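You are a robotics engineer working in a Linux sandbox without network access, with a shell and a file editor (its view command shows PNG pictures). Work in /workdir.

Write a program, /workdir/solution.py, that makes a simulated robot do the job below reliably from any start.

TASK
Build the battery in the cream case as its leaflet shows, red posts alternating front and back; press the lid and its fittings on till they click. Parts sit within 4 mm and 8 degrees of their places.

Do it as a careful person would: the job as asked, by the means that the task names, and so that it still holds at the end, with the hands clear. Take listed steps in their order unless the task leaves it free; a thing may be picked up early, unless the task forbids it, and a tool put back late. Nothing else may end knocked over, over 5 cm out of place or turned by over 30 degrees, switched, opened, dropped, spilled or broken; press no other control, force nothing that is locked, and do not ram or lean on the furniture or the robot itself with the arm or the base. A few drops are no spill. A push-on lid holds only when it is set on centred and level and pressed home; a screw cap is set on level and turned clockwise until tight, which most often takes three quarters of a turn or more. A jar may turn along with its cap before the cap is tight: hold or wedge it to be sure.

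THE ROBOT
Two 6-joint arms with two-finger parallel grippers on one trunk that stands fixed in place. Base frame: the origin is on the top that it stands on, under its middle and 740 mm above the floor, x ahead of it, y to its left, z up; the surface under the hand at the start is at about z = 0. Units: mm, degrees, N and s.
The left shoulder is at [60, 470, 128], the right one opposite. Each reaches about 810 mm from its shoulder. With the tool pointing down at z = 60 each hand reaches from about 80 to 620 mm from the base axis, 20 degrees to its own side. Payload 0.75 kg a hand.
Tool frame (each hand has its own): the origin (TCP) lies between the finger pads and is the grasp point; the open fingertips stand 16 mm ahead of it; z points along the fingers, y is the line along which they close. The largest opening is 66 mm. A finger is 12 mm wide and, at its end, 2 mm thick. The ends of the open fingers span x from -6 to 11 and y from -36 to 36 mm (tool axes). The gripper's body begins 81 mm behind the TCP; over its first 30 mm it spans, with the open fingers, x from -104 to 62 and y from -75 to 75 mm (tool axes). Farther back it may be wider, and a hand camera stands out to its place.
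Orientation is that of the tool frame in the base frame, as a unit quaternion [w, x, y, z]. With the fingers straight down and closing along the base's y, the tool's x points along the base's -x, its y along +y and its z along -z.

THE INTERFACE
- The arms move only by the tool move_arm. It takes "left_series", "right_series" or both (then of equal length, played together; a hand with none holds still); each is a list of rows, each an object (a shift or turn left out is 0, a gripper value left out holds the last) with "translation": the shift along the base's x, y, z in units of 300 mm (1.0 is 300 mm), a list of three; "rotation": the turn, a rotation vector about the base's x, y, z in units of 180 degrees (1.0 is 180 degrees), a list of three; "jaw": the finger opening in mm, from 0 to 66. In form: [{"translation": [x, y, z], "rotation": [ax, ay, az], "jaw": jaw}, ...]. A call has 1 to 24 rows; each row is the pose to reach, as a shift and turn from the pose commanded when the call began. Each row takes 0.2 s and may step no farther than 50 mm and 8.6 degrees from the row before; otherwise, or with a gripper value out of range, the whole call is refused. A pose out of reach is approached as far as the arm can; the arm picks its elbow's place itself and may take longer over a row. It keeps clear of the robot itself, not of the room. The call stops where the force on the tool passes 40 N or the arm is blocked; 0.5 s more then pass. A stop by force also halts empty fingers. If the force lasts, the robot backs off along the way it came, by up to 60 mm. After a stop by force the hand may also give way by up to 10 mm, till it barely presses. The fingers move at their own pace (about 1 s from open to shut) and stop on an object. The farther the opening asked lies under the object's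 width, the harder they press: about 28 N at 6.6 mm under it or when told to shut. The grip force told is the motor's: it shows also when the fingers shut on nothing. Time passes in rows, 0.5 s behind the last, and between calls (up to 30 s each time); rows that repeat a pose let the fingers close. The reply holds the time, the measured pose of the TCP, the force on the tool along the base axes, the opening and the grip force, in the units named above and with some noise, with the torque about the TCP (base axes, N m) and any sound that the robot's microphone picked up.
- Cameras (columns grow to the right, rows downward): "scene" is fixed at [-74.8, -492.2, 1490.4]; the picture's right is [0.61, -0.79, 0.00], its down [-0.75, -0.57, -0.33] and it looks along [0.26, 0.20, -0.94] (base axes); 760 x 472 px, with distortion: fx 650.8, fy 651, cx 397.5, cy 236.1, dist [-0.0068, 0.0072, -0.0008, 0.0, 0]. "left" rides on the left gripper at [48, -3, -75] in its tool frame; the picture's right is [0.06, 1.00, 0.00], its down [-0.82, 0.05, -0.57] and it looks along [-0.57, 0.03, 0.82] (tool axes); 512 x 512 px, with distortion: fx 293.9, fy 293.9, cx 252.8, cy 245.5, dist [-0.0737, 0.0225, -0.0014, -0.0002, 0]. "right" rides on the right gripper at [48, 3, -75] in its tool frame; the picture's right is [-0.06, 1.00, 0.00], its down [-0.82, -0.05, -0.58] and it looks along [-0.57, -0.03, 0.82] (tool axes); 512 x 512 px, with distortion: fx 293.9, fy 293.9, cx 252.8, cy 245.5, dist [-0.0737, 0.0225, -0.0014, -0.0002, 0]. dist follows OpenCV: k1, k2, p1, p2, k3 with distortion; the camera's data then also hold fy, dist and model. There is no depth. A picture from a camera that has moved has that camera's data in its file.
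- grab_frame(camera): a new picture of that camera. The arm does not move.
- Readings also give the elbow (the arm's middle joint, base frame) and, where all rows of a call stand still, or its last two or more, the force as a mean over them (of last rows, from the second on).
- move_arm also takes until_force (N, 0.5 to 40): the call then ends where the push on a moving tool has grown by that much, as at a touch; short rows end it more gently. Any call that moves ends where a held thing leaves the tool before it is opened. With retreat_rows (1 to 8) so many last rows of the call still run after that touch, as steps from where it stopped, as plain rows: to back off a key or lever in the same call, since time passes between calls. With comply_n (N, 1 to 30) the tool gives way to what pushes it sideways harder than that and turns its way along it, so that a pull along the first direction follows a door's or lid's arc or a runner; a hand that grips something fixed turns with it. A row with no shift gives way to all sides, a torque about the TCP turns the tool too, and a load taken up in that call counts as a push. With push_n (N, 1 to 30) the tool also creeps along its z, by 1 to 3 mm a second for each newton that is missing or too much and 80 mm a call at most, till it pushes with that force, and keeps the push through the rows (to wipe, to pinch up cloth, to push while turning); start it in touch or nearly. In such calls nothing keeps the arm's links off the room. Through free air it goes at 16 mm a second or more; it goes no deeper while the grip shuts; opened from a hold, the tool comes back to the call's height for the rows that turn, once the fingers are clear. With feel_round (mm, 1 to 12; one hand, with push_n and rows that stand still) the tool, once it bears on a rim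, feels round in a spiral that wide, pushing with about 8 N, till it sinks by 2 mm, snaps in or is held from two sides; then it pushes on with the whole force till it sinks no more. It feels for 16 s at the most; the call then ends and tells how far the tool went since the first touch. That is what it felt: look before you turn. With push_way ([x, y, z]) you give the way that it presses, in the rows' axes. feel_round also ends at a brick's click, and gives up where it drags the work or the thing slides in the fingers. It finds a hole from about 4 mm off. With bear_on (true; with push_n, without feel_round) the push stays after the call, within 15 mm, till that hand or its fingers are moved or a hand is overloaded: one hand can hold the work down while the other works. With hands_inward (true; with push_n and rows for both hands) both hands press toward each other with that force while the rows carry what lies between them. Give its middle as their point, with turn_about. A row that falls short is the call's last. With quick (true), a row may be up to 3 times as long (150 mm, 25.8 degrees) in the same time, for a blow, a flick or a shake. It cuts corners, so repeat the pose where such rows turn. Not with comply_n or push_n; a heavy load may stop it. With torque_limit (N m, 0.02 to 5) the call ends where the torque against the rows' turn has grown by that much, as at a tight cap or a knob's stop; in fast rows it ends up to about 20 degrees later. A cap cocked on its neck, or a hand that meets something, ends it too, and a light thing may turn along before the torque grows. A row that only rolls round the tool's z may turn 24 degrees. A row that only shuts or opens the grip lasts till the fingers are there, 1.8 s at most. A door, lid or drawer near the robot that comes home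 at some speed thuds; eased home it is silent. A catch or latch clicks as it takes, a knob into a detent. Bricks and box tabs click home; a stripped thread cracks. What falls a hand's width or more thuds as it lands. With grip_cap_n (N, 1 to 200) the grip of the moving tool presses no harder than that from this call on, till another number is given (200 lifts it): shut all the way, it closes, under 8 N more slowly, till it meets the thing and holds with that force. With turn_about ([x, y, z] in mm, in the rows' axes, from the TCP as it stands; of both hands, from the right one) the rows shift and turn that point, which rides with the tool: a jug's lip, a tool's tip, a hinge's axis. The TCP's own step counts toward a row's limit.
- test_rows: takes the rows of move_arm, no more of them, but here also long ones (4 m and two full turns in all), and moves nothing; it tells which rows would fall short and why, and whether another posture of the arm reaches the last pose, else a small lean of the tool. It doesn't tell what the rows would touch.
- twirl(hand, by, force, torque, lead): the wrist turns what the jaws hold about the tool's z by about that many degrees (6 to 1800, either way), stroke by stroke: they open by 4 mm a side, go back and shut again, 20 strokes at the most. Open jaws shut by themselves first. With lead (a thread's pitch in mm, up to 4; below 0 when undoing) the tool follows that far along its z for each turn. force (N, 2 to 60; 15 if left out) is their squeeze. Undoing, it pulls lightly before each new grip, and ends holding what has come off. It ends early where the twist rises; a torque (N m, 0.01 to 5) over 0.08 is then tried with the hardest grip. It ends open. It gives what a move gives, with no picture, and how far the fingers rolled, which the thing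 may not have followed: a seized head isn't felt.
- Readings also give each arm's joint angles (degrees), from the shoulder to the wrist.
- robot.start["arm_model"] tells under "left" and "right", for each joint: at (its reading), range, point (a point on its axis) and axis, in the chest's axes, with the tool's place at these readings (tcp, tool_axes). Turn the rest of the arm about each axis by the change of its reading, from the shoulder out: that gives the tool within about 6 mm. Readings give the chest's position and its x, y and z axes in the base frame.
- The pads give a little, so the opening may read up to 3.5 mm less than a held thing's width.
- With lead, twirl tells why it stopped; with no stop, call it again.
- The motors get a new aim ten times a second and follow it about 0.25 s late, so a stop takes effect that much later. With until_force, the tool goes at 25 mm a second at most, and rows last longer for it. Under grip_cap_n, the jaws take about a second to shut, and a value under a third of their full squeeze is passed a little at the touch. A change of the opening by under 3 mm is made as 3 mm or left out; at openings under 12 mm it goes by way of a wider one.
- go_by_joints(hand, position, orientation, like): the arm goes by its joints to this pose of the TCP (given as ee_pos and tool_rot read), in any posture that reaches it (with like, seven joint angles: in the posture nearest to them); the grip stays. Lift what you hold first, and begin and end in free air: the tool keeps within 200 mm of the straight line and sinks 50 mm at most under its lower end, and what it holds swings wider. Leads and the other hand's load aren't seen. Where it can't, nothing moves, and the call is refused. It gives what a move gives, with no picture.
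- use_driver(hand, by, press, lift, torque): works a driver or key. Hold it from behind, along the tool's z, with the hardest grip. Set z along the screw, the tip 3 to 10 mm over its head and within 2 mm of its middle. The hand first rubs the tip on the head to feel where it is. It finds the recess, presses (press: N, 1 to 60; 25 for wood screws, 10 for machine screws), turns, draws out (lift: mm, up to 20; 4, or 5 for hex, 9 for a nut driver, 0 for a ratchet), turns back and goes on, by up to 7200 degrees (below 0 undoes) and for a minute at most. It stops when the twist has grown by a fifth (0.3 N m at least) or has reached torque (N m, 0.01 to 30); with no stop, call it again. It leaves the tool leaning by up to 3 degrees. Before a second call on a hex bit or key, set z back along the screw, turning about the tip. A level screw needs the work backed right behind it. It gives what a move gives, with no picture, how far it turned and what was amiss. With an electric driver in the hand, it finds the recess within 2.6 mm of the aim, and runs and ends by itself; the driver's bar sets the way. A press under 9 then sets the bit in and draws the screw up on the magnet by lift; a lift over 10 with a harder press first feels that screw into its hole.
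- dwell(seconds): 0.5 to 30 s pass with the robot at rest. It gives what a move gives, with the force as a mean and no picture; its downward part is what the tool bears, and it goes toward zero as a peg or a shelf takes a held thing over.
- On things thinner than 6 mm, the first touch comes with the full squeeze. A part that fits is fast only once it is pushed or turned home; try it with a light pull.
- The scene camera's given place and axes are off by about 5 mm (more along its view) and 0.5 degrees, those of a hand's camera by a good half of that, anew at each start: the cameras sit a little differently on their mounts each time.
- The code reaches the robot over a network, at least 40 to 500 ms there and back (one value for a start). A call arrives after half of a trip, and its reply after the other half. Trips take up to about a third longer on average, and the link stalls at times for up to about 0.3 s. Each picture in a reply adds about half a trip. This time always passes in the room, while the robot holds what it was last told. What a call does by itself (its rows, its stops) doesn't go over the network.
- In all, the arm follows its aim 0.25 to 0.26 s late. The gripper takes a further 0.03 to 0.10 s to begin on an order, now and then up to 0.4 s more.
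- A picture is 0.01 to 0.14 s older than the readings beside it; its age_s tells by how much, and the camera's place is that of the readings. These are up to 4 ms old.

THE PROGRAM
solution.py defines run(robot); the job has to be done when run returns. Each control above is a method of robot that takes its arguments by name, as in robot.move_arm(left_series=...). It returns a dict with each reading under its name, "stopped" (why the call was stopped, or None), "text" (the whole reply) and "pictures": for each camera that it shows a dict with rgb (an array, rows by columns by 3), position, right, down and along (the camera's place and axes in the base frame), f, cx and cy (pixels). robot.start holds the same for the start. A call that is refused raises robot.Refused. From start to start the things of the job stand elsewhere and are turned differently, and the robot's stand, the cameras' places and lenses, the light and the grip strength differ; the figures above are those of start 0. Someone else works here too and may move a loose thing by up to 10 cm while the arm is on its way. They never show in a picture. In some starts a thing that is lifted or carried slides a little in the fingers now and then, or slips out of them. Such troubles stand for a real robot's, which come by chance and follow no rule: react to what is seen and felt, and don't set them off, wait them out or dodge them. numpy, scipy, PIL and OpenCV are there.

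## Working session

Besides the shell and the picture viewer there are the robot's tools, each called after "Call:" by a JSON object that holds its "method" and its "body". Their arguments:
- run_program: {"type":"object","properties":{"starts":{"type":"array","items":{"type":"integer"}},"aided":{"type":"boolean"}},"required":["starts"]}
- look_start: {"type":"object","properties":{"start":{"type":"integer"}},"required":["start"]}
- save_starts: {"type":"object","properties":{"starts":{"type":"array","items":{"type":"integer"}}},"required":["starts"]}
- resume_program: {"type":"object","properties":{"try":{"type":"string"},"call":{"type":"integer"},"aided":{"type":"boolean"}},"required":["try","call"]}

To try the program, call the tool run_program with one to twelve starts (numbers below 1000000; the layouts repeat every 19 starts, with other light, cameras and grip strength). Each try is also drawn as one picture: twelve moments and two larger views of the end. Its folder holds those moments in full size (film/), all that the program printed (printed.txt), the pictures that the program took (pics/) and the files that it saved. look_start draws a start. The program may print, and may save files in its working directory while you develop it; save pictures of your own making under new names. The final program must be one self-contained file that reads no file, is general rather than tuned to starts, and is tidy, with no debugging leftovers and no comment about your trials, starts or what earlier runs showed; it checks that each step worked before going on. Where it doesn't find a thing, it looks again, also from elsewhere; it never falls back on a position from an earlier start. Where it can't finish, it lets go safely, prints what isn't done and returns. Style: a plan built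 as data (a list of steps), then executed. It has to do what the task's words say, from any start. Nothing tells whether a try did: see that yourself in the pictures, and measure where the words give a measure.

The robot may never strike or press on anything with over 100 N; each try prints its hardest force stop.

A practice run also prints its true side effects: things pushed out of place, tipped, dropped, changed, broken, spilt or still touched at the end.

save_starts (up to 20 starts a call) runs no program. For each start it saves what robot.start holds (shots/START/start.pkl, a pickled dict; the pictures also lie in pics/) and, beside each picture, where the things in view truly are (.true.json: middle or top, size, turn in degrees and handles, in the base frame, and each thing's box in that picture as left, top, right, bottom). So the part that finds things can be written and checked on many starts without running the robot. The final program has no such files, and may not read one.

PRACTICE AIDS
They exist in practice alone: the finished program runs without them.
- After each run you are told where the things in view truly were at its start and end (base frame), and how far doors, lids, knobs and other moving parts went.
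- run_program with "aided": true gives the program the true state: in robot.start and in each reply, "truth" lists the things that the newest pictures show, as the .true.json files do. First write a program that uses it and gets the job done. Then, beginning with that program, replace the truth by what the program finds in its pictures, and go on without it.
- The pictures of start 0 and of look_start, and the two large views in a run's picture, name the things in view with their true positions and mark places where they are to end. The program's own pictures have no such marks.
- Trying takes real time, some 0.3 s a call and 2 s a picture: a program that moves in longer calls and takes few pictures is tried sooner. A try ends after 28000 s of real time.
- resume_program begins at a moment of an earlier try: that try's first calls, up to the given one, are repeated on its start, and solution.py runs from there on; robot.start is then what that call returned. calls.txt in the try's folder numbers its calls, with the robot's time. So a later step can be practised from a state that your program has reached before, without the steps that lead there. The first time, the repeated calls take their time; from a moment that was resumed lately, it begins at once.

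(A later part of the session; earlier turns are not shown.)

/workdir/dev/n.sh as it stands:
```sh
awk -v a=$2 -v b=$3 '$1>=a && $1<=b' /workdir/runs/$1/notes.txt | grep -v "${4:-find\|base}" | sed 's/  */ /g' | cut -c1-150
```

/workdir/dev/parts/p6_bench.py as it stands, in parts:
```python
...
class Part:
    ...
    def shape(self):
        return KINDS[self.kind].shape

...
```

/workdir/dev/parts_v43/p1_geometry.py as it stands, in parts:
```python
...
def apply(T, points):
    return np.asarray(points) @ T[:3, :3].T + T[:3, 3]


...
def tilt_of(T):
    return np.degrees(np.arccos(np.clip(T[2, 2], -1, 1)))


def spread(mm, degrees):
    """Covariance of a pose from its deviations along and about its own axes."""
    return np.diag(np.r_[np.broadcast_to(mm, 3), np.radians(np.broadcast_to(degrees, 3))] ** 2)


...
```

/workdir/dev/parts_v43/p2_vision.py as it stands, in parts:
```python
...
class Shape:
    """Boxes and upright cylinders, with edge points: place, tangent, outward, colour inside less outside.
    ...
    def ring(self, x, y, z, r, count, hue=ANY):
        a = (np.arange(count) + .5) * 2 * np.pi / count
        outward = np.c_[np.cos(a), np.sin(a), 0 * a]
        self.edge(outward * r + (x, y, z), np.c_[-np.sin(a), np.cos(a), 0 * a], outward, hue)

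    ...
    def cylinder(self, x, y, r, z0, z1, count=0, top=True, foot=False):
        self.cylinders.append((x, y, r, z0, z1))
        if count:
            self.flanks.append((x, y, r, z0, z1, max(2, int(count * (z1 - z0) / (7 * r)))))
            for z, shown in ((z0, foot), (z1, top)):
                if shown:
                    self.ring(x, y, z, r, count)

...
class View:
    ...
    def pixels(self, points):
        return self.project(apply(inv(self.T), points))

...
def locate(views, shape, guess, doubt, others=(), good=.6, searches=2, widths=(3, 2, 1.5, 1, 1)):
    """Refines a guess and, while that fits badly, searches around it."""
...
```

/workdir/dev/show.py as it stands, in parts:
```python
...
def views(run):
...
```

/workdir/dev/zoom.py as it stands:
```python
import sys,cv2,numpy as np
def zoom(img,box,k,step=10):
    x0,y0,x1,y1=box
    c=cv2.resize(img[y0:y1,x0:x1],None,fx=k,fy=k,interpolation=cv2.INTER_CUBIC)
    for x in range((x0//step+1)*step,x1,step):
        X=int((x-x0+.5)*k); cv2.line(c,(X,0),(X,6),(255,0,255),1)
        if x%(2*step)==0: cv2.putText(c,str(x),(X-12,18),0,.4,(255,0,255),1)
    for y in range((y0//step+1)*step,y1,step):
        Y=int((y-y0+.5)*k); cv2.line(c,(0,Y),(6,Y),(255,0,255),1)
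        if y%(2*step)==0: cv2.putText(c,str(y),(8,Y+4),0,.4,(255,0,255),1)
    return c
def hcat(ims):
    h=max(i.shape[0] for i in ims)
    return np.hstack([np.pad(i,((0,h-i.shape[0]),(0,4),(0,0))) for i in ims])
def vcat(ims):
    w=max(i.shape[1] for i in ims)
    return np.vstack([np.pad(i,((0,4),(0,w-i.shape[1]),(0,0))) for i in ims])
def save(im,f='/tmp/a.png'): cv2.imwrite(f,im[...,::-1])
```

```bash
cd /workdir/dev; sed -n 271,500p parts/p7_hands.py; cat crop.py wrap.py
```

```text
    def plan_turning(self, part, step):
        """A relay of a small fallen part to a place and a rest from which it can be stood up."""
        kind, origin = KINDS[part.kind], part.T
        for turn in kind.turns if kind.small and tilt_of(origin) > 45 else ():
            part.T = origin @ place(yaw=turn)
            relay = self.plan_relay(part, step, rest=kind.falls[0])
            if relay:
                return relay
        part.T = origin
        return None

    def slides(self, part):
        """The rows of poses by which a fallen pack could slide freely to a bare place, the shortest first."""
        origin, others, body = part.T, self.bench.obstacles(part)[1:], np.c_[KINDS['pack'].points, np.full(len(KINDS['pack'].points), 4)]
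        flat = place(yaw=yaw_of(tipped(origin))) @ lying(ry, -90 * np.sign(origin[2, 0]), 13.5, 52)
        middle, least = part.middle, room(body, origin, others).clip(None, 0) - 1
        moves = itertools.product((0, 35, 65, 100, 140, 185), range(0, 360, 30), (0, -35, 35, -70, 70))
        for far, way, turn in sorted((move for move in moves if move[0] or not move[1]), key=lambda move: move[0] + abs(move[2]))[1:]:
            goal = place(*(middle + rz(np.radians(way)) @ (far, 0, 0))[:2], 0, turn) @ flat
            poses = [between(origin, goal, share) for share in np.linspace(0, 1, (far + abs(turn)) // 10 + 1)[1:]]
            swept = np.vstack([apply(T, body[:, :3]) for T in (poses[::-3] if middle[2] < 16 else poses[-1:])])
            swept = swept[part.shape.distance(apply(inv(origin), swept)) > 12]
            if all((room(body, T, others) > least).all() for T in poses[::-1]) and self.bench.is_bare(swept):
                yield poses

    def plan_tow(self, part, step):
        """A grip at its posts by which a fallen pack is slid to where it can be stood up, or at least nearer."""
        origin, others, options = part.T, self.bench.obstacles(part), []
        plans = [plan for arm in (self.bench.right, self.bench.left) for plan in self.grips(arm, part, TOWING * bool(part.on_face), origin)[:10]
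                 if self.can_go(arm, origin @ plan.hold, plan.grip.opening, None, None, others)]
        for poses in self.slides(part) if plans else ():
            part.T = poses[-1]
            gain = np.subtract(*(np.linalg.norm(apply(T, (0, 0, 52)) - SHOULDER['right']) for T in (origin, part.T)))
            after, part.T = [plan.cost for plan in self.takings(part)] + [50 - gain / 10] * bool(gain > 60), origin
            costs = [plan.cost + self.stance(plan.arm, poses[-1] @ plan.hold, plan.grip.opening, others) for plan in plans if after]
            for cost, plan in sorted(zip(costs, plans), key=lambda item: item[0])[:3]:
                path, width = [plan.arm.model.joints(T @ plan.hold) for T in poses], plan.grip.opening
                if (np.isfinite(cost) and self.is_free(plan.arm, path, hand_points(width), others)
                        and self.can_go(plan.arm, poses[-1] @ plan.hold, width, None, None, others)):
                    options.append((cost + after[0] + len(poses) / 4, plan, poses))
                    break
            if sum(option[0] < 25 for option in options) == 6:
                break
        return functools.partial(self.tow, part, *min(options, key=lambda item: item[0])[1:]) if options else None

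    def strokes(self, arm, part, way, far):
        """The pairs of poses between which the shut fingers could slide a part that far, the best first. A link is
        drawn by a corner of the fingertips in its leading hole; other parts are pushed from behind."""
        hand, others, found, by_hole = hand_points(0), self.bench.obstacles(part), [], part.kind == 'link' and tilt_of(part.T) < 20
        hole = apply(part.T, (np.copysign(14, part.T[:3, 0] @ (way + (.1, 0, 0))), 0, 8))
        x, y, z = part.middle
        for yaw, lean, roll in itertools.product(range(0, 360, 15), (-35, -22, 0, 22, 35), range(-30, 31, 15)):
            R = pointing(yaw_of(part.T) + yaw, lean) @ rx(np.radians(roll))
            if by_hole:
                A = pose(R, hole - R @ (TIPS - (3 * np.sign(R[2, 0]), 0, 0)))
            else:
                A = pose(R, (x, y, max(3, (z - 9) * part.on_face) + abs(R[2, :2]) @ (5.75, 2)) - R @ TIPS)
                while (gap := room(hand, A, [part.solid]).min()) < 2:
                    A = shifted(A, *(gap - 4) * way)
            B, cost = shifted(A, *way * (far + 5)), self.stance(arm, A, 0, others) + 9 * (by_hole and not lean)
            if np.isfinite(cost):
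                found.append((cost + self.stance(arm, B, 0, others) + (abs(lean) + abs(roll)) / 30, A, B))
        return [(A, B) for cost, A, B in sorted(found, key=lambda item: item[0]) if np.isfinite(cost)]

    def plan_push(self, part, step):
        """A stroke of the shut fingers that slides a part out of a corner without setting it rolling."""
        arms, origin, others, options = (self.bench.right, self.bench.left), part.T, self.bench.obstacles(part), []
        body = np.c_[KINDS[step.kind].points, np.full(len(KINDS[step.kind].points), 1.5)]
        least = room(body, shifted(origin, z=5), others).clip(None, 0) - .1
        axes = origin[:3, 2 * (KINDS[part.kind].round and tilt_of(origin) > 45):3].T
        for way in (side * np.r_[axis[:2], 0] / np.hypot(*axis[:2]) for axis in axes if abs(axis[2]) < .6 for side in (-1, 1)):
            for far in (30, 45, 60, 85, 110):
                if any((room(body, shifted(origin, *way * mm + (0, 0, 5)), others) < least).any() for mm in range(12, far + 8, 5)):
                    break
                part.T = shifted(origin, *way * far)
                after = [plan.cost for plan in self.takings(part)]
                after += [20 + plan.cost for arm in arms for plan in self.grips(arm, part, TOWING * bool(part.on_face), part.T)]
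                options += [(cost + far / 30, way, far) for cost in after[:1] if part.middle[0] > 20 and part.middle[1] < self.bench.tape]
                part.T = origin
        for (_, way, far), arm in itertools.product(sorted(options, key=lambda item: item[0]), arms):
            for A, B in self.strokes(arm, part, way, far)[:10]:
                if self.is_free(arm, arm.straight(A, B, 10), hand_points(0), others) and all(self.can_go(arm, T, 0, None, None, others) for T in (A, B)):
                    return functools.partial(self.push, arm, part, A, B)
        return None

    def plan_clearing(self, part, step):
        """A relay of the loose neighbour that keeps the fingers from this part."""
        for other in sorted(self.bench.loose(), key=lambda other: np.inf if other.lost else np.linalg.norm(other.middle - part.middle))[1:5]:
            if other is not self.bench.case and not other.lost:
                other.lost = True
                helps = any(planner(part, step) for planner in (self.plan_for_seat, self.plan_relay, self.plan_tow, self.plan_push))
                other.lost = False
                relay = helps and self.plan_relay(other, None, part)
                if relay:
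                    return relay
        return None

    def reach(self, part, plan):
        """Brings the open fingers down round a part, looking on the way where it is."""
        arm, views, seen = plan.arm, [], False
        part.tried.append(plan.hold)
        top, upper, lower = self.way_in(arm, part.T @ plan.first, self.travel_height())
        self.travel(arm, top, plan.grip.opening)
        if not arm.allows(upper + lower):
            part.tried += [plan.hold] * 9
            raise Trouble('the %s arm cannot get down to the %s' % (arm.hand, part.kind))
        for gap, pace in ((39.5, 30), (1.5, 12)):
            views.append(arm.look())
            seen = self.bench.confirm(part, views, 2 if seen else 5)
            T = part.T @ shifted(plan.first, z=5 * part.on_face)
            if gap < 20:
                arm.settle(backed(T, 20), PADS, 1.6, 3)
            if not arm.line(backed(T, gap), pace) or (arm.tool[2, 3] > T[2, 3] + gap + 6 and arm.reply[arm.hand + '_wrist_force'][2] > 12):
                raise Trouble('something is in the way of the fingers')
        arm.settle(part.T @ plan.first, PADS)
        self.bench.confirm(part, views[1:] * bool(part.on_face) + [arm.look()], 1.5)

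    def pick(self, part, plan):
        arm, grip = plan.arm, plan.grip
        self.reach(part, plan)
        self.in_hand = inv(arm.tool) @ part.T
        width = arm.jaws(0, 11 if plan.rights else 200)
        if not .82 * grip.width - 1.5 < width < grip.width + 2.5 + 3 * plan.rights:
            arm.jaws(grip.opening)
            self.bench.lose(part)
            raise Trouble('the fingers shut to %.0f mm on the %s' % (width, part.kind))
        self.held, self.plan, self.origin = part, plan, part.T
        for arc in plan.arcs(part.T) if plan.rights else ():
            arm.follow(arc, free=False)
            self.in_hand = inv(plan.hold)
            self.check_held()
            arm.look(2) #dev
            arm.jaws(0)
        self.in_hand[1, 3], self.held_score, arm.load = inv(plan.hold)[1, 3], 0., KINDS[part.kind].load
        self.rise(arm)
        self.see_held(arm, arm.look(2), 1.2, (2, 2 if arm.load else .8, 2), 0)

    def check_held(self):
        part, arm = self.held, self.plan.arm
        if 'left the tool' in arm.reply['text']:
            arm.send([arm.aim] * 6, 0)
        if arm.width < .6 * self.plan.grip.width:
            part.T, part.lost, self.held, arm.load = arm.tool @ self.in_hand, True, None, 0.
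            raise Slipped('the %s slipped out of the fingers' % part.kind)

    def release(self, arm, width):
        self.held.T = arm.tool @ self.in_hand
        self.held, arm.load = None, 0.
        arm.jaws(width)
        self.rise(arm)

    def free_landing(self, wanted):
        """The wanted landing or, where the hand has no room there as the part is now held, another; at the worst,
        one where the part is let go as it hangs."""
        arm, part, kind, width = self.plan.arm, self.held, KINDS[self.held.kind], self.plan.grip.opening
        hanging = pose(pointing() @ self.in_hand[:3, :3])
        rests = kind.falls[0] if wanted and tilt_of(wanted[0]) > 45 else UPRIGHT, shifted(hanging, z=-apply(hanging, kind.points)[:, 2].min())
        others = (T for rest in rests for _, T in self.landings(arm, part, shifted(self.in_hand, z=3), width + 2, rest)[:20])
        for landing in itertools.chain(wanted, others):
            T = shifted(landing @ inv(self.in_hand), z=5)
            if np.isfinite(strain(arm, T)) and self.can_go(arm, T, width, part.kind, self.in_hand, self.bench.obstacles(part)):
                note('  landing', not wanted or landing is not wanted[0], tw(landing))
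                return landing
        raise Trouble('there is no room to set the %s down' % part.kind)

    def set_down(self, *wanted):
        arm, part, landing = self.plan.arm, self.held, self.free_landing(wanted)
        for _ in range(3):
            self.travel(arm, self.way_in(arm, landing @ inv(self.in_hand), self.travel_height(part.kind, self.in_hand))[0])
            self.see_held(arm, arm.look(2))
            before, landing = landing, self.free_landing([landing])
            if landing is before:
                break
        if not all(arm.line(backed(landing @ inv(self.in_hand), gap), 25) for gap in (35, 15)):
            raise Trouble('something is in the way of the %s' % part.kind)
        self.see_held(arm, arm.look(2))
        arm.line(shifted(landing @ inv(self.in_hand), z=-1.5), 6, free=False)
        self.release(arm, self.plan.grip.opening)
        self.bench.ground()
        self.bench.confirm(part, [arm.look()], 3)

    def relay(self, part, plan, landing):
        note('  relay', part.kind, tw(part.T), plan.arm.hand, plan.grip.width, round(tilt_of(plan.hold)), tw(landing))
        self.pick(part, plan)
        self.set_down(landing)

    def tow(self, part, plan, poses):
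        arm = plan.arm
        note('  tow', tw(part.T), arm.hand, plan.grip.width, round(tilt_of(plan.hold)), round(tilt_of(part.T @ plan.hold)), tw(poses[-1]))
        self.reach(part, plan)
        arm.jaws(0)
        arm.follow([arm.model.joints(T @ plan.hold) for T in poses], free=False)
        arm.look() #dev
        part.T = arm.tool @ inv(plan.hold)
        arm.jaws(plan.grip.opening)
        self.rise(arm)
        self.bench.confirm(part, [arm.look()], 9)

    def push(self, arm, part, A, B):
        note('  push', part.kind, tw(part.T), A[:3, 3], B[:3, 3], tilt_of(A))
        self.travel(arm, self.way_in(arm, A, self.travel_height())[0], 40)
        before = part.T
        self.bench.confirm(part, [arm.look()], 3)
        A, B = (shifted(T, *(part.T - before)[:2, 3]) for T in (A, B))
        arm.jaws(0)
        for T in (backed(A, 35), shifted(A, z=6)):
            if not arm.line(T, 15):
                raise Trouble('something is in the way of the fingers')
            arm.settle(T, TIPS)
        arm.sink(TIPS, 6)
        arm.look() #dev
        arm.line(B, 6, free=False)
        arm.look() #dev
        self.rise(arm)
        arm.jaws(40)
        part.T = shifted(part.T, *.85 * (B - A)[:2, 3])
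        self.bench.confirm(part, [arm.look()], 9)

    def put_back(self):
        """Sets the held part down where it stood or, if that was no firm stand, on a bare spot."""
        self.rise(self.plan.arm)
        self.set_down(*[self.origin] * bool(tilt_of(self.origin) < 3 and self.origin[2, 3] < 20))
"""crop.py RUN kind calls: crops round the held/nearest part of a kind, plain above and drawn below"""
from show import *
V=views(sys.argv[1]); kind=sys.argv[2]; k=float(os.environ.get('K',2)); R=int(os.environ.get('R',75)); A=[];B=[]
for c in map(int,sys.argv[3:]):
    n=min(V,key=lambda n:abs(n-c)); v=V[n]
    P=[(not held,np.linalg.norm(T[:3,3]-apply(v.T@inv(v.eye),(0,0,30))),T) for kd,T,lost,on,held in v.parts if kd==kind and T is not None]; T=min(P,key=lambda p:p[:2])[2]
    u=v.pixels(apply(T,KINDS[kind].middle)).clip(R,511-R).astype(int); sl=np.s_[int((u[1]-R)*k):int((u[1]+R)*k),int((u[0]-R)*k):int((u[0]+R)*k)]
    im=np.ascontiguousarray(draw(v,[(KINDS[kind].shape,T)],k,crop=False)[sl]); cv2.putText(im,str(n),(5,20),0,.6,(255,255,0),2); B.append(im)
    A.append(cv2.resize(np.array(v.rgb),None,fx=k,fy=k,interpolation=cv2.INTER_CUBIC)[sl])
save(vcat([hcat(A),hcat(B)]) if os.environ.get('BOTH') else hcat(B))
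"""dev wrapper: records, checkpoints"""
import lab,pickle,time,traceback,os,numpy as np
from lab import Rec,note,tw
def instrument():
    S={}
    import signal
    def boom(*a): raise Exception('cpu guard')
    try: signal.signal(signal.SIGPROF,boom); signal.setitimer(signal.ITIMER_PROF,1200)
    except Exception as e: note('no timer',e)
    look=lab.Arm.look; vf=open('views.pkl','wb')
    def look2(self,margin=4):
        v=look(self,margin); F=S.get('F')
        parts=[(p.kind,p.T,p.lost,p.on is not None,p is F.held) for p in F.bench.parts] if F else []
        if F and F.held: parts=[(k,F.plan.arm.tool@F.in_hand if h else T,l,o,h) for k,T,l,o,h in parts]
        pickle.dump((Rec.now.n,self.hand,v.T,self.model.eye,self.width,margin,parts),vf); vf.flush(); return v
    lab.Arm.look=look2
    init=lab.Fitter.__init__
    def init2(self,b): init(self,b); S['F']=self
    lab.Fitter.__init__=init2
    co=lab.Fitter.carry_out
    def co2(self,step,*a,**k):
        i=lab.PLAN.index(step); S['F']=self
        pickle.dump((Rec.now.n,self),open('ck%02d.pkl'%i,'wb'))
        note('STEP',i,step.name,'cpu %.0f'%time.process_time()); return co(self,step,*a,**k)
    lab.Fitter.carry_out=co2
    return S
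def run(robot):
    rb=Rec(robot); S=instrument()
    try: lab.run(rb)
    except Exception: note(traceback.format_exc()); print(traceback.format_exc()[-600:])
    note('END cpu %.0f'%time.process_time())
    if 'F' in S: pickle.dump((rb.n,S['F']),open('ckend.pkl','wb'))
    robot.grab_frame(camera='scene')
def resume(robot,run,i,last=99):
    rb=Rec(robot); S=instrument(); n,F=pickle.load(open('/workdir/runs/%s/ck%02d.pkl'%(run,i),'rb')); rb.n=n; S['F']=F
    F.bench.left.robot=F.bench.right.robot=rb
    F.bench.__dict__.setdefault("strays",[])
    try:
        for step in lab.PLAN[i:last+1]: F.carry_out(step)
    except Exception: note(traceback.format_exc()); print(traceback.format_exc()[-600:])
    note('END cpu %.0f'%time.process_time()); pickle.dump((rb.n,F),open('ckend.pkl','wb')); robot.grab_frame(camera='scene')
def drops(robot,kinds=('link','pillar','eye','strip','red cap','black cap','lid')):
    """lets go of each kind once, on purpose, to practise the recovery"""
    todo=list(kinds); rng=np.random.default_rng(int(abs(robot.start['right_ee_pos'][0])*10))
    rise=lab.Hands.rise; pick=lab.Hands.pick; S={'on':False}
    def pick2(self,part,plan):
        S['on']=part.kind in todo and lab.tilt_of(part.T)<10 and len(part.tried)==0
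        try: return pick(self,part,plan)
        finally: S['on']=False
    def rise2(self,arm,straight=35):
        if S['on'] and self.held:
            S['on']=False; todo.remove(self.held.kind); h=rng.uniform(45,130); note('DROP',self.held.kind,round(h))
            up=lab.shifted(arm.tool,z=35); arm.follow(arm.straight(arm.tool,up,15)+arm.straight(up,self.raised(arm,up,up[2,3]+h-35)))
            w=arm.width; arm.follow(arm.straight(arm.tool,self.raised(arm,lab.shifted(arm.tool,*rng.uniform(-25,25,2)),arm.tool[2,3]+70),20),66); arm.jaws(0); self.check_held()
        return rise(self,arm,straight)
    co=lab.Fitter.carry_out
    def co2(self,step):
        try: return co(self,step)
        except lab.Trouble as e:
            note('TROUBLE GAVE UP',step.name,e)
            if step.kind in ('pack','lid'): raise
            if self.held: self.put_back()
            P=self.bench.loose(step.kind); self.bench.parts.remove(max(P,key=lambda p:(p.lost,len(p.tried))))
    lab.Hands.pick=pick2; lab.Hands.rise=rise2; lab.Fitter.carry_out=co2; Rec.calls=3000; Rec.wall=6000
    run(robot)
def probe(robot,run,i,fn):
    rb=Rec(robot); S=instrument(); n,F=pickle.load(open('/workdir/runs/%s/ck%02d.pkl'%(run,i),'rb')); rb.n=n; S['F']=F
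    F.bench.left.robot=F.bench.right.robot=rb
    try: fn(F)
    except Exception: note(traceback.format_exc()); print(traceback.format_exc()[-600:])
    note('END'); robot.grab_frame(camera='scene')
def over(robot,steps,last=99,start=None):
    """lets go of the part of each of these steps once, over the case"""
    todo=list(steps); rng=np.random.default_rng(int(abs(robot.start['right_ee_pos'][0])*10)+len(steps)); bring=lab.Fitter.bring; travel=lab.Hands.travel; S={'on':False}
    def bring2(self,arm,step,again):
        S['on']=lab.PLAN.index(step) in todo; S['i']=lab.PLAN.index(step)
        try: return bring(self,arm,step,again)
        finally: S['on']=False
    def travel2(self,arm,T,jaw=None):
        if not S['on'] or not self.bench.is_by_case(T[:3,3],5): return travel(self,arm,T,jaw)
        S['on']=False; todo.remove(S['i']); follow=arm.follow
        def follow2(path,jaw=None,free=True):
            del arm.follow
            k=rng.choice([i for i,q in enumerate(path) if self.bench.is_by_case(arm.model.tool(q)[:3,3],12)]); j=max(k-1,0); note('DROP',self.held.kind,k,len(path))
            if j: follow(path[:j])
            follow(path[j:k+1],min(arm.width+12,66)); arm.send([arm.aim]*2); arm.jaws(0); return False
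        arm.follow=follow2
        return travel(self,arm,T,jaw)
    co=lab.Fitter.carry_out
    def co2(self,step):
        if lab.PLAN.index(step)>last: raise lab.Trouble('enough')
        return co(self,step)
    lab.Fitter.bring=bring2; lab.Hands.travel=travel2; lab.Fitter.carry_out=co2; Rec.calls=2200; Rec.wall=5000
    resume(robot,*start) if start else run(robot)
```

```bash
cd /workdir/dev; ls ../runs | grep 043; ./n.sh 043_start66 1200 1330 | cut -c1-170 | head -70; K=3 R=55 BOTH=1 python3 crop.py 043_start66 "red cap" 1247 1251 1255 1260
```

```text
043_start62
043_start64
043_start66
043_start67
043_start69
043_start71
043_start76
043_start77
043_start78
043_start87
1241 1971 relay red cap [261.27 11.12 0.02 -0.05 -0.02 -0. ] left 24 150 [136. 40. 0. 0. 0. -30.]
1247 2012 otherwise red cap 0.49 86 0.56 121 178
1247 2012 confirm red cap 0.49 86 0.4 74 [-1.06 -0.18 0.39 -0.08 0.02 -0. ]
1251 2017 otherwise red cap 0.59 74 0.51 95 88
1251 2017 confirm red cap 0.59 74 0.6 74 [ 0.12 0.94 0.72 -0.32 -0. -0. ]
1254 2023 held 0.43 -> 0.53 [-0.57 -0.28 0.68 -0.37 -0.22 0.2 ]
1254 2023 landing False [136. 40. 0. 0. 0. -30.]
1256 2026 held 0.62 -> 0.81 [ 0.06 -0.24 0.03 -0.01 -0.03 0. ]
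1256 2026 landing False [136. 40. 0. 0. 0. -30.]
1263 2036 otherwise red cap 0.89 19 0.72 35 180
1263 2036 confirm red cap 0.89 19 0.89 19 [ 0.13 0.71 0.02 0. -0. 0. ]
1263 2036 direct [137.15 41.9 0.46 0.11 0.18 -29.92] 0.1 180
1267 2047 otherwise red cap 0.5 74 0.52 102 180
1267 2047 confirm red cap 0.5 74 0.49 74 [-0.87 0.72 -0.04 0.08 -0.02 0. ]
1269 2050 otherwise red cap 0.35 146 0.39 202 179
1269 2050 confirm red cap 0.35 146 0.29 72 [ 0.13 -0.43 -0.01 0.03 -0.08 0. ]
1273 2056 otherwise red cap 0.22 72 0.29 70 89
1273 2056 confirm red cap 0.22 72 0.22 72 [ 0.09 -0.2 -0.07 0.08 -0. 0. ]
1273 2056 TROUBLE red cap the red cap is not where it was
1291 2087 direct [136.23 40.25 0.16 0.23 -0.06 0. ] 0.1 180
1294 2093 otherwise red cap 0.8 74 0.57 102 180
1294 2093 confirm red cap 0.8 74 0.8 74 [-0.39 0.05 0.16 0.02 -0.04 0. ]
1296 2097 otherwise red cap 0.62 146 0.47 203 179
1296 2097 confirm red cap 0.62 146 0.65 72 [-0.19 0.15 0.08 -0.05 -0.05 -0. ]
1305 2109 otherwise red cap 0.54 72 0.34 63 91
1305 2109 confirm red cap 0.54 72 0.57 72 [-0.73 0.1 0.9 0.05 0.03 0. ]
1308 2114 held 0.73 -> 0.77 [ 0.22 0.24 -0.58 0.13 -0.38 0.01]
1312 2122 see 0.51 [ 1.11 1.43 7.08 -0.26 -0. 0.17]
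1314 2126 see 0.51 [ 0.43 -0.27 7.87 -0.48 -0.1 0.06]
1316 2128 see 0.52 [ 0.47 -0.17 6.2 -0.27 0.07 0.07]
1317 2131 sunk 0.8 [-1.3, -6.8, 5.9]
1318 2132 sunk 0.8 [-4.2, -10.1, 9.7]
1321 2135 held 0.63 -> 0.64 [ 0.06 -0.03 -0.23 -0.2 -0.2 -0. ]
1324 2139 see 0.50 [ 0.06 0.42 5.26 0.15 0.03 -0.3 ]
1326 2144 see 0.51 [-0.31 1.8 4.76 -0.32 -0.48 -0.1 ]
1328 2148 see 0.45 [ 0.3 -0.95 5. -0.82 -0.9 -0.28]
1330 2152 see 0.49 [-0.26 0.81 4.99 -0.47 -0.59 -0.07]
```

View /tmp/a.png

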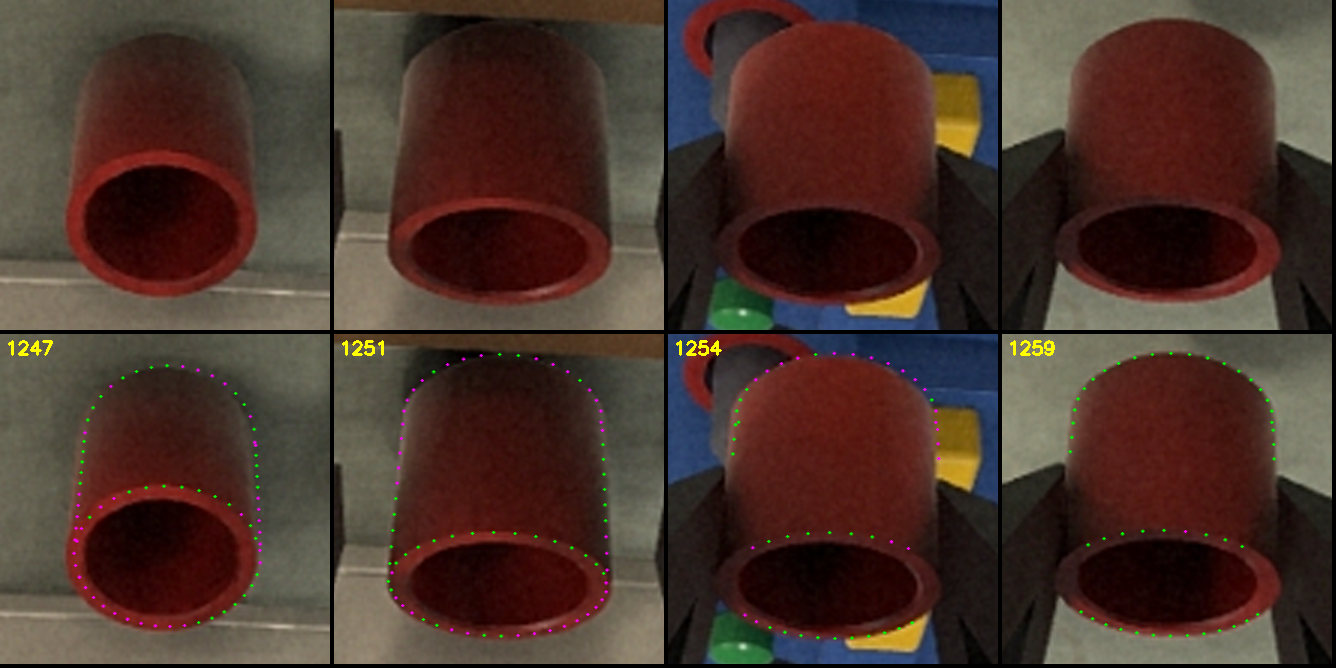

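```bash
cd /workdir/dev; cat parts/p2_vision.py; cat show.py
```

```text
# ---------------------------------------------------------------- shapes, as solids and as edges to be seen

ANY = np.zeros(3)
BRIGHT = np.array([.577, .577, .577])
RED = np.array([.816, -.408, -.408])
GREEN = np.array([-.408, .816, -.408])
BLUE = np.array([-.707, 0, .707])


class Shape:
    """Boxes and upright cylinders, with edge points: place, tangent, outward, colour inside less outside.
    The tint is that colour step along the silhouette; level edges are rounded with a radius."""

    def __init__(self, tint=ANY, radius=0.):
        self.tint, self.radius = tint, radius
        self.boxes, self.cylinders, self.flanks, self.edges = [], [], [], []

    def edge(self, points, tangent, outward, hue):
        self.edges.append(np.hstack(np.broadcast_arrays(points, tangent, outward, hue)))

    def line(self, a, b, outward, gap, hue=ANY):
        a, b = np.array(a, float), np.array(b, float)
        length = np.linalg.norm(b - a)
        share = np.linspace(0, 1, max(int(length / gap), 2) + 2)[1:-1, None]
        self.edge(a + share * (b - a), (b - a) / length, outward, hue)

    def frame(self, x0, x1, y0, y1, z, gap, hue=ANY):
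        for x, y, side in ((x0, y0, -1), (x1, y1, 1)):
            self.line((x0, y, z), (x1, y, z), (0, side, 0), gap, hue)
            self.line((x, y0, z), (x, y1, z), (side, 0, 0), gap, hue)

    def ring(self, x, y, z, r, count, hue=ANY):
        a = (np.arange(count) + .5) * 2 * np.pi / count
        outward = np.c_[np.cos(a), np.sin(a), 0 * a]
        self.edge(outward * r + (x, y, z), np.c_[-np.sin(a), np.cos(a), 0 * a], outward, hue)

    def box(self, x0, x1, y0, y1, z0, z1, gap=None, top=ANY, foot=True):
        self.boxes.append(((x0, y0, z0), (x1, y1, z1)))
        if gap:
            self.frame(x0, x1, y0, y1, z1, gap, top)
            if foot:
                self.frame(x0, x1, y0, y1, z0, gap)
            for x in (x0, x1):
                for y in (y0, y1):
                    self.line((x, y, z0), (x, y, z1), (x - (x0 + x1) / 2, y - (y0 + y1) / 2, 0), gap)

    def cylinder(self, x, y, r, z0, z1, count=0, top=True, foot=False):
        self.cylinders.append((x, y, r, z0, z1))
        if count:
            self.flanks.append((x, y, r, z0, z1, max(2, int(count * (z1 - z0) / (7 * r)))))
            for z, shown in ((z0, foot), (z1, top)):
                if shown:
                    self.ring(x, y, z, r, count)

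    def distance(self, points):
        """How far each point lies outside the solids; below 0 within."""
        gaps = []
        if self.boxes:
            B = np.array(self.boxes, float)
            gaps.append(np.maximum(B[:, 0] - points[:, None], points[:, None] - B[:, 1]))
        if self.cylinders:
            C, z = np.array(self.cylinders, float), points[:, 2:]
            side = np.linalg.norm(points[:, None, :2] - C[:, :2], axis=2) - C[:, 2]
            gaps.append(np.stack([side, np.maximum(C[:, 3] - z, z - C[:, 4]), side * 0 - 1e3], 2))
        gaps = np.concatenate(gaps, 1)
        return (np.linalg.norm(gaps.clip(0), axis=2) + gaps.max(2).clip(None, 0)).min(1)

    def edge_points(self, eye):
        rows = list(self.edges)
        for x, y, r, z0, z1, count in self.flanks:
            distance = np.hypot(eye[0] - x, eye[1] - y)
            if distance > 1.5 * r:
                for a in np.arctan2(eye[1] - y, eye[0] - x) + np.arccos(r / distance) * np.array([-1, 1]):
                    row = np.tile([x + r * np.cos(a), y + r * np.sin(a), 0, 0, 0, 1, np.cos(a), np.sin(a), 0, 0, 0, 0], (count, 1))
                    row[:, 2] = np.linspace(z0, z1, count + 2)[1:-1]
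                    rows.append(row)
        return np.vstack(rows)

    def hides(self, eye, points, grow=-.2, reach=1.):
        """Whether a solid lies on the ray from the eye to each point (farther, with a reach over 1)."""
        D = points - eye
        D = np.where(abs(D) < 1e-9, 1e-9, D)
        hidden = np.zeros(len(points), bool)
        if self.boxes:
            B = np.array(self.boxes, float)
            a, b = (B[:, 0] - grow - eye) / D[:, None], (B[:, 1] + grow - eye) / D[:, None]
            enter, leave = np.minimum(a, b).max(2), np.maximum(a, b).min(2)
            hidden |= ((enter < leave) & (enter < reach) & (leave > 0)).any(1)
        if self.cylinders:
            C = np.array(self.cylinders, float)
            e = eye[:2] - C[:, :2]
            A, B = (D[:, :2] ** 2).sum(1)[:, None], D[:, :2] @ e.T
            square = B * B - A * ((e * e).sum(1) - (C[:, 2] + grow) ** 2)
            root = np.sqrt(np.maximum(square, 0))
            a, b = (C[:, 3] - grow - eye[2]) / D[:, 2:], (C[:, 4] + grow - eye[2]) / D[:, 2:]
            enter = np.maximum((-B - root) / A, np.minimum(a, b))
            leave = np.minimum((root - B) / A, np.maximum(a, b))
            hidden |= ((square > 0) & (enter < leave) & (enter < reach) & (leave > 0)).any(1)
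        return hidden


# A finger in sections along the tool's z: z, x from, x to, and its inner and outer y beyond half the opening.
FINGER = [(16, -3, 8.5, 0, 2), (0, -9, 14, 1.5, 11), (-20, -17, 20, 3.5, 19), (-45, -26, 30, 6, 26), (-62, -26, 30, 7, 26)]


class View:
    """A picture with its lens and the camera's true pose."""

    def __init__(self, picture, T):
        self.T, self.q, self.hand, self.labels = T, None, None, None
        self.rgb = picture['rgb']
        self.size = np.array(self.rgb.shape[1::-1])
        self.focal = np.array([picture['f'], picture.get('fy', picture['f'])])
        self.centre = np.array([picture['cx'], picture['cy']])
        self.lens = np.array(picture['dist'], float)
        self.masked = np.zeros(self.rgb.shape[:2], np.uint8)

    def project(self, points):
        """Pixels of points given in the camera's frame."""
        z = np.maximum(points[..., 2], 1.)
        x, y = points[..., 0] / z, points[..., 1] / z
        r = np.minimum(x * x + y * y, 4)
        k1, k2, p1, p2, k3 = self.lens
        gain = 1 + r * (k1 + r * (k2 + r * k3))
        return self.centre + self.focal * np.stack([x * gain + 2 * p1 * x * y + p2 * (r + 2 * x * x),
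                                                    y * gain + p1 * (r + 2 * y * y) + 2 * p2 * x * y], -1)

    def pixels(self, points):
        return self.project(apply(inv(self.T), points))

    def rays(self, pixels):
        K = np.array([[self.focal[0], 0, self.centre[0]], [0, self.focal[1], self.centre[1]], [0, 0, 1]])
        flat = cv2.undistortPoints(np.array(pixels, float).reshape(-1, 1, 2), K, self.lens).reshape(-1, 2)
        return np.c_[flat, np.ones(len(flat))] @ self.T[:3, :3].T

    def on_level(self, pixels, z):
        rays = self.rays(pixels)
        return self.T[:3, 3] + rays * (z - self.T[2, 3]) / np.minimum(rays[:, 2:], -.05)

    def shows(self, pixels):
        u, v = np.moveaxis(np.clip(np.round(pixels), 0, self.size - 1).astype(int), -1, 0)
        return (pixels > 3).all(-1) & (pixels < self.size - 4).all(-1) & (self.masked[v, u] == 0)

    def mask_fingers(self, eye, width, margin):
        for side in (-1, 1):
            for pair in zip(FINGER, FINGER[1:]):
                corners = [(x, side * (width / 2 + y), z) for z, x0, x1, y0, y1 in pair for x in (x0, x1) for y in (y0, y1)]
                corners = apply(inv(eye), corners)
                pixels = self.project(corners) if corners[:, 2].min() > 25 else self.centre + .9 * self.focal * corners[:, :2] / np.maximum(corners[:, 2:], 3)
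                cv2.fillConvexPoly(self.masked, cv2.convexHull(np.round(pixels).astype(np.int32)), 1)
        self.masked = cv2.dilate(self.masked, cv2.getStructuringElement(cv2.MORPH_ELLIPSE, (2 * margin + 1,) * 2))


def sample(image, pixels):
    grid = pixels.reshape(len(pixels), -1, 2).astype(np.float32)
    found = cv2.remap(image, grid[..., 0], grid[..., 1], cv2.INTER_LINEAR, borderMode=cv2.BORDER_REPLICATE)
    return found.reshape(pixels.shape[:-1] + image.shape[2:]).astype(np.float32)


# ---------------------------------------------------------------- fitting a shape to pictures

def outline(view, shape, T, others=()):
    """The edge points that the view should show: places, pixels, outward normals and colour steps."""
    seen = inv(view.T) @ T
    eye = inv(seen)[:3, 3]
    rows = shape.edge_points(eye)
    points = apply(seen, rows[:, :3])
    rows = rows[(points[:, 2] > 20) & view.shows(view.project(points))]
    rows = rows[~shape.hides(eye, rows[:, :3])]
    for other, where in others:
        relative = inv(where) @ T
        rows = rows[~other.hides(apply(relative, eye), apply(relative, rows[:, :3]), grow=.7)]
    ray = rows[:, :3] - eye
    across = np.cross(ray / np.linalg.norm(ray, axis=1, keepdims=True), rows[:, 3:6])
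    length = np.linalg.norm(across, axis=1)
    rows, across = rows[length > .2], (across / (length[:, None] + 1e-9))[length > .2]
    places, hues = rows[:, :3], rows[:, 9:]
    across *= np.where((across * rows[:, 6:9]).sum(1) < 0, -1, 1)[:, None]
    before, behind = (shape.hides(eye, places + step * across, grow=0, reach=9.) for step in (.4, -.4))
    rim = (before != behind) & ~hues.any(1)
    hues = np.where(rim[:, None], shape.tint, hues)
    across[rim & before] *= -1
    places = places + across * (shape.radius * rim * (1 - np.hypot(*across[:, :2].T) - abs(across[:, 2])))[:, None]
    pixels = view.project(apply(seen, places))
    along = view.project(apply(seen, places + .1 * rows[:, 3:6])) - pixels
    normals = np.c_[along[:, 1], -along[:, 0]] / (np.linalg.norm(along, axis=1, keepdims=True) + 1e-12)
    normals *= np.sign(((view.project(apply(seen, places + .1 * across)) - pixels) * normals).sum(1))[:, None]
    return places, pixels, normals, hues


def nearest_steps(view, pixels, normals, hues, width):
    """For each edge point, how far along its normal the picture has a fitting step, and how clear that is."""
    offsets = np.arange(-int(2 * width) - 2, int(2 * width) + 2.1, .5)
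    grid = pixels[:, None] + offsets[:, None] * normals[:, None]
    along = np.c_[-normals[:, 1], normals[:, 0]][:, None]
    colours = cv2.GaussianBlur(sum(sample(view.rgb, grid + k * along) for k in (-1, 0, 1)) / 3, (7, 1), 1.2)
    steps = (colours[:, :-4] - colours[:, 4:]) / 2
    strength = np.where(hues.any(1)[:, None], (steps * hues[:, None]).sum(2), np.linalg.norm(steps, axis=2))
    a, b, c = strength[:, :-2], strength[:, 1:-1], strength[:, 2:]
    contrast = np.maximum(b, 0) / (colours[:, 3:-3].mean(2) + 30)
    merit = ((b >= a) & (b > c) & (contrast > .012)) * contrast / (contrast + .05) * np.exp(-.5 * (offsets[3:-3] / width) ** 2)
    best = np.arange(len(merit)), merit.argmax(1)
    a, b, c, contrast = a[best], b[best], c[best], contrast[best]
    return (offsets[3:-3][best[1]] + .25 * (a - c) / np.minimum(a - 2 * b + c, -1e-6),
            (merit[best] > 0) * contrast / (contrast + .03))


class Fit:
    def __init__(self, T, covariance, score, count):
        self.T, self.covariance, self.score, self.count = T, covariance, score, count
        self.evidence = (score - .35) * count


def refine(views, shape, guess, doubt, others=(), start=None, widths=(3, 2, 1.5, 1, 1)):
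    """Draws the shape onto the edges of the pictures. The score is the share of its edges that were found."""
    T, firm = guess if start is None else start, np.linalg.inv(doubt)
    for width in widths:
        found = []
        for view in views:
            places, pixels, normals, hues = outline(view, shape, T, others)
            if len(places):
                seen = inv(view.T) @ T
                slope = np.stack([((view.project(apply(seen, places + .01 * axis)) - pixels) * normals).sum(1) / .01
                                  for axis in np.eye(3)], 1)
                found.append(np.column_stack([slope, np.cross(places, slope), *nearest_steps(view, pixels, normals, hues, width)]))
        if sum(map(len, found)) < 8:
            return Fit(guess, doubt, 0, 0)
        found = np.vstack(found)
        J, offset, clear = found[:, :6], found[:, 6], found[:, 7]
        step, pull = np.zeros(6), firm @ untwist(inv(guess) @ T)
        for _ in range(3):
            weight = clear / (1 + ((offset - J @ step) / (.6 * width)) ** 2) ** 2
            H = J.T @ (weight[:, None] * J) + firm
            step = np.linalg.solve(H, J.T @ (weight * offset) - pull)
        T = T @ twist(step)
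    return Fit(T, np.linalg.inv(H), (clear * (abs(offset - J @ step) < 1)).mean(), len(found))


def search(views, shape, guess, doubt, others=(), tries=1200, seed=0):
    """Tries many poses around a guess, coarse to fine, and gives the one whose edges lie best."""
    rng, edges = np.random.default_rng(seed), []
    for view in views:
        places, _, normals, hues = outline(view, shape, guess, others)
        chosen = rng.permutation(len(places))[:int(140 / len(views) ** .6)]
        if len(chosen) >= 8:
            edges.append((view, places[chosen], normals[chosen].astype(np.float32), hues[chosen].astype(np.float32)))
    root, middle, scatter, best = np.linalg.cholesky(doubt), np.zeros(6), np.eye(6), np.zeros((1, 6))
    for blur in (3, 2, 1.5, 1) if edges else ():
        draws = middle + rng.standard_normal((tries, 6)) @ scatter.T
        draws[0] = middle
        moves, steps = draws @ root.T, []
        turns = Rotation.from_rotvec(moves[:, 3:]).as_matrix().transpose(0, 2, 1)
        for view, places, normals, hues in edges:
            image = cv2.GaussianBlur(view.rgb.astype(np.float32), (0, 0), blur)
            scale = blur / 8 / (image @ np.full((3, 1), 1 / 3, np.float32) + 30)
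            pixels = view.project(apply(inv(view.T) @ guess, places @ turns + moves[:, None, :3]).astype(np.float32))
            du, dv = (sample(cv2.Sobel(image, -1, *order) * scale, pixels) for order in ((1, 0), (0, 1)))
            inward = -du * normals[:, :1] - dv * normals[:, 1:]
            askew = np.linalg.norm(dv * normals[:, :1] - du * normals[:, 1:], axis=2)
            steps.append(np.where(hues.any(1), (inward * hues).sum(2) - .3 * askew, np.linalg.norm(inward, axis=2) - askew).clip(0))
        steps = np.hstack(steps)
        best = draws[np.argsort(.004 * (draws ** 2).sum(1) - (steps / (steps + .06)).mean(1))[:15]]
        middle = best[:3].mean(0)
        scatter = np.linalg.cholesky(.04 * (best - middle).T @ (best - middle) + .03 * scatter @ scatter.T + 1e-6 * np.eye(6))
    return guess @ twist(root @ best[0])


def locate(views, shape, guess, doubt, others=(), good=.6, searches=2, widths=(3, 2, 1.5, 1, 1)):
    """Refines a guess and, while that fits badly, searches around it."""
    best = refine(views, shape, guess, doubt, others, widths=widths)
    for seed in range(searches):
        if best.score >= good:
            break
        start = search(views[-4:], shape, guess, doubt, others, seed=seed)
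        best = max(best, refine(views, shape, guess, doubt, others, start), key=lambda fit: fit.score)
    return best
"""show.py RUN call call ... : pictures with the believed parts drawn"""
from lab import *
from rec import load as _l
def views(run):
    L=load('/workdir/runs/'+run+'/log.pkl'); R=load('/workdir/runs/'+run+'/views.pkl') if 0 else []
    with open('/workdir/runs/'+run+'/views.pkl','rb') as f:
        while True:
            try: R.append(pickle.load(f))
            except Exception: break
    first=[i for i,(n,k,r) in enumerate(L) if n=='grab_frame' and k['camera']!='scene'][0]; off=R[0][0]-first; out={}
    for n,h,T,eye,w,m,parts in R:
        r=L[n-off][2]; p=r['pictures'][h]; v=View(p,T); v.mask_fingers(eye,w,m); v.hand=h; v.parts=parts; v.truth=r.get('truth'); v.eye=eye; v.picture=p; out[n]=v
    return out
if __name__=='__main__':
    V=views(sys.argv[1]); ims=[]; k=float(os.environ.get('K',1)); plain=os.environ.get('PLAIN')
    for c in map(int,sys.argv[2:]):
        n=min(V,key=lambda n:abs(n-c)); v=V[n]
        items=[(KINDS[kd].shape,T) for kd,T,lost,on,held in v.parts if T is not None and not lost and np.linalg.norm(T[:3,3]-v.T[:3,3])<420]
        im=draw(v,items,k,crop=False) if items and not plain else cv2.resize(np.array(v.rgb),None,fx=k,fy=k)
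        im=np.ascontiguousarray(im); cv2.putText(im,str(n),(5,20),0,.7,(255,0,0),2); ims.append(im)
    per=int(os.environ.get('PER',3)); save(vcat([hcat(ims[i:i+per]) for i in range(0,len(ims),per)]))
```

```bash
cd /workdir/dev; cat > o1.py <<'E'
from show import *
import lab
def cap(tint,radius,r,n):
    s=Shape(tint,.8); s.cylinder(0,0,radius,0,23,36,foot=True); s.ring(0,0,0,r,n,-BRIGHT); return s
ims=[]
for run in sys.argv[1:]:
    try: V=views(run)
    except Exception as e: print(run,e); continue
    last={}
    for n,v in V.items():
        for kd,T,lost,on,held in v.parts:
            if 'cap' in kd and T is not None and not lost and not held and not on and np.linalg.norm(T[:3,3]-v.T[:3,3])<175 and n-last.get(kd,0)>40:
                u=v.pixels(apply(T,KINDS[kd].middle))
                if not (abs(u-256)<150).all(): continue
                last[kd]=n
                s=cap(KINDS[kd].shape.tint,12,9.7,48); out=[]
                try:
                  for A in (T,T@KINDS[kd].twins[0]):
                    f=locate([v],s,A,spread(1.5,(1,1,.01)),good=.7); out.append(f)
                except Exception as e: print(run,n,e); continue
                im=np.ascontiguousarray(cv2.resize(np.array(v.rgb)[int(u[1])-55:int(u[1])+55,int(u[0])-55:int(u[0])+55],None,fx=1.6,fy=1.6))
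                if kd=='black cap': im=np.uint8(255*(im/255.)**.6)
                cv2.putText(im,'%s %d t%d'%(run[-2:],n,tilt_of(T)),(2,12),0,.45,(255,255,0),1)
                for i,f in enumerate(out): cv2.putText(im,'%.2f %d e%.0f'%(f.score,f.count,f.evidence),(2,155+15*i),0,.45,(0,255,255),1)
                ims.append(im)
print(len(ims)); ims=ims[:40]
save(vcat([hcat(ims[i:i+8]) for i in range(0,len(ims),8)]))
E
python3 o1.py 043_start{62,64,66,67,69,71,76,77}
```

```text
76
```

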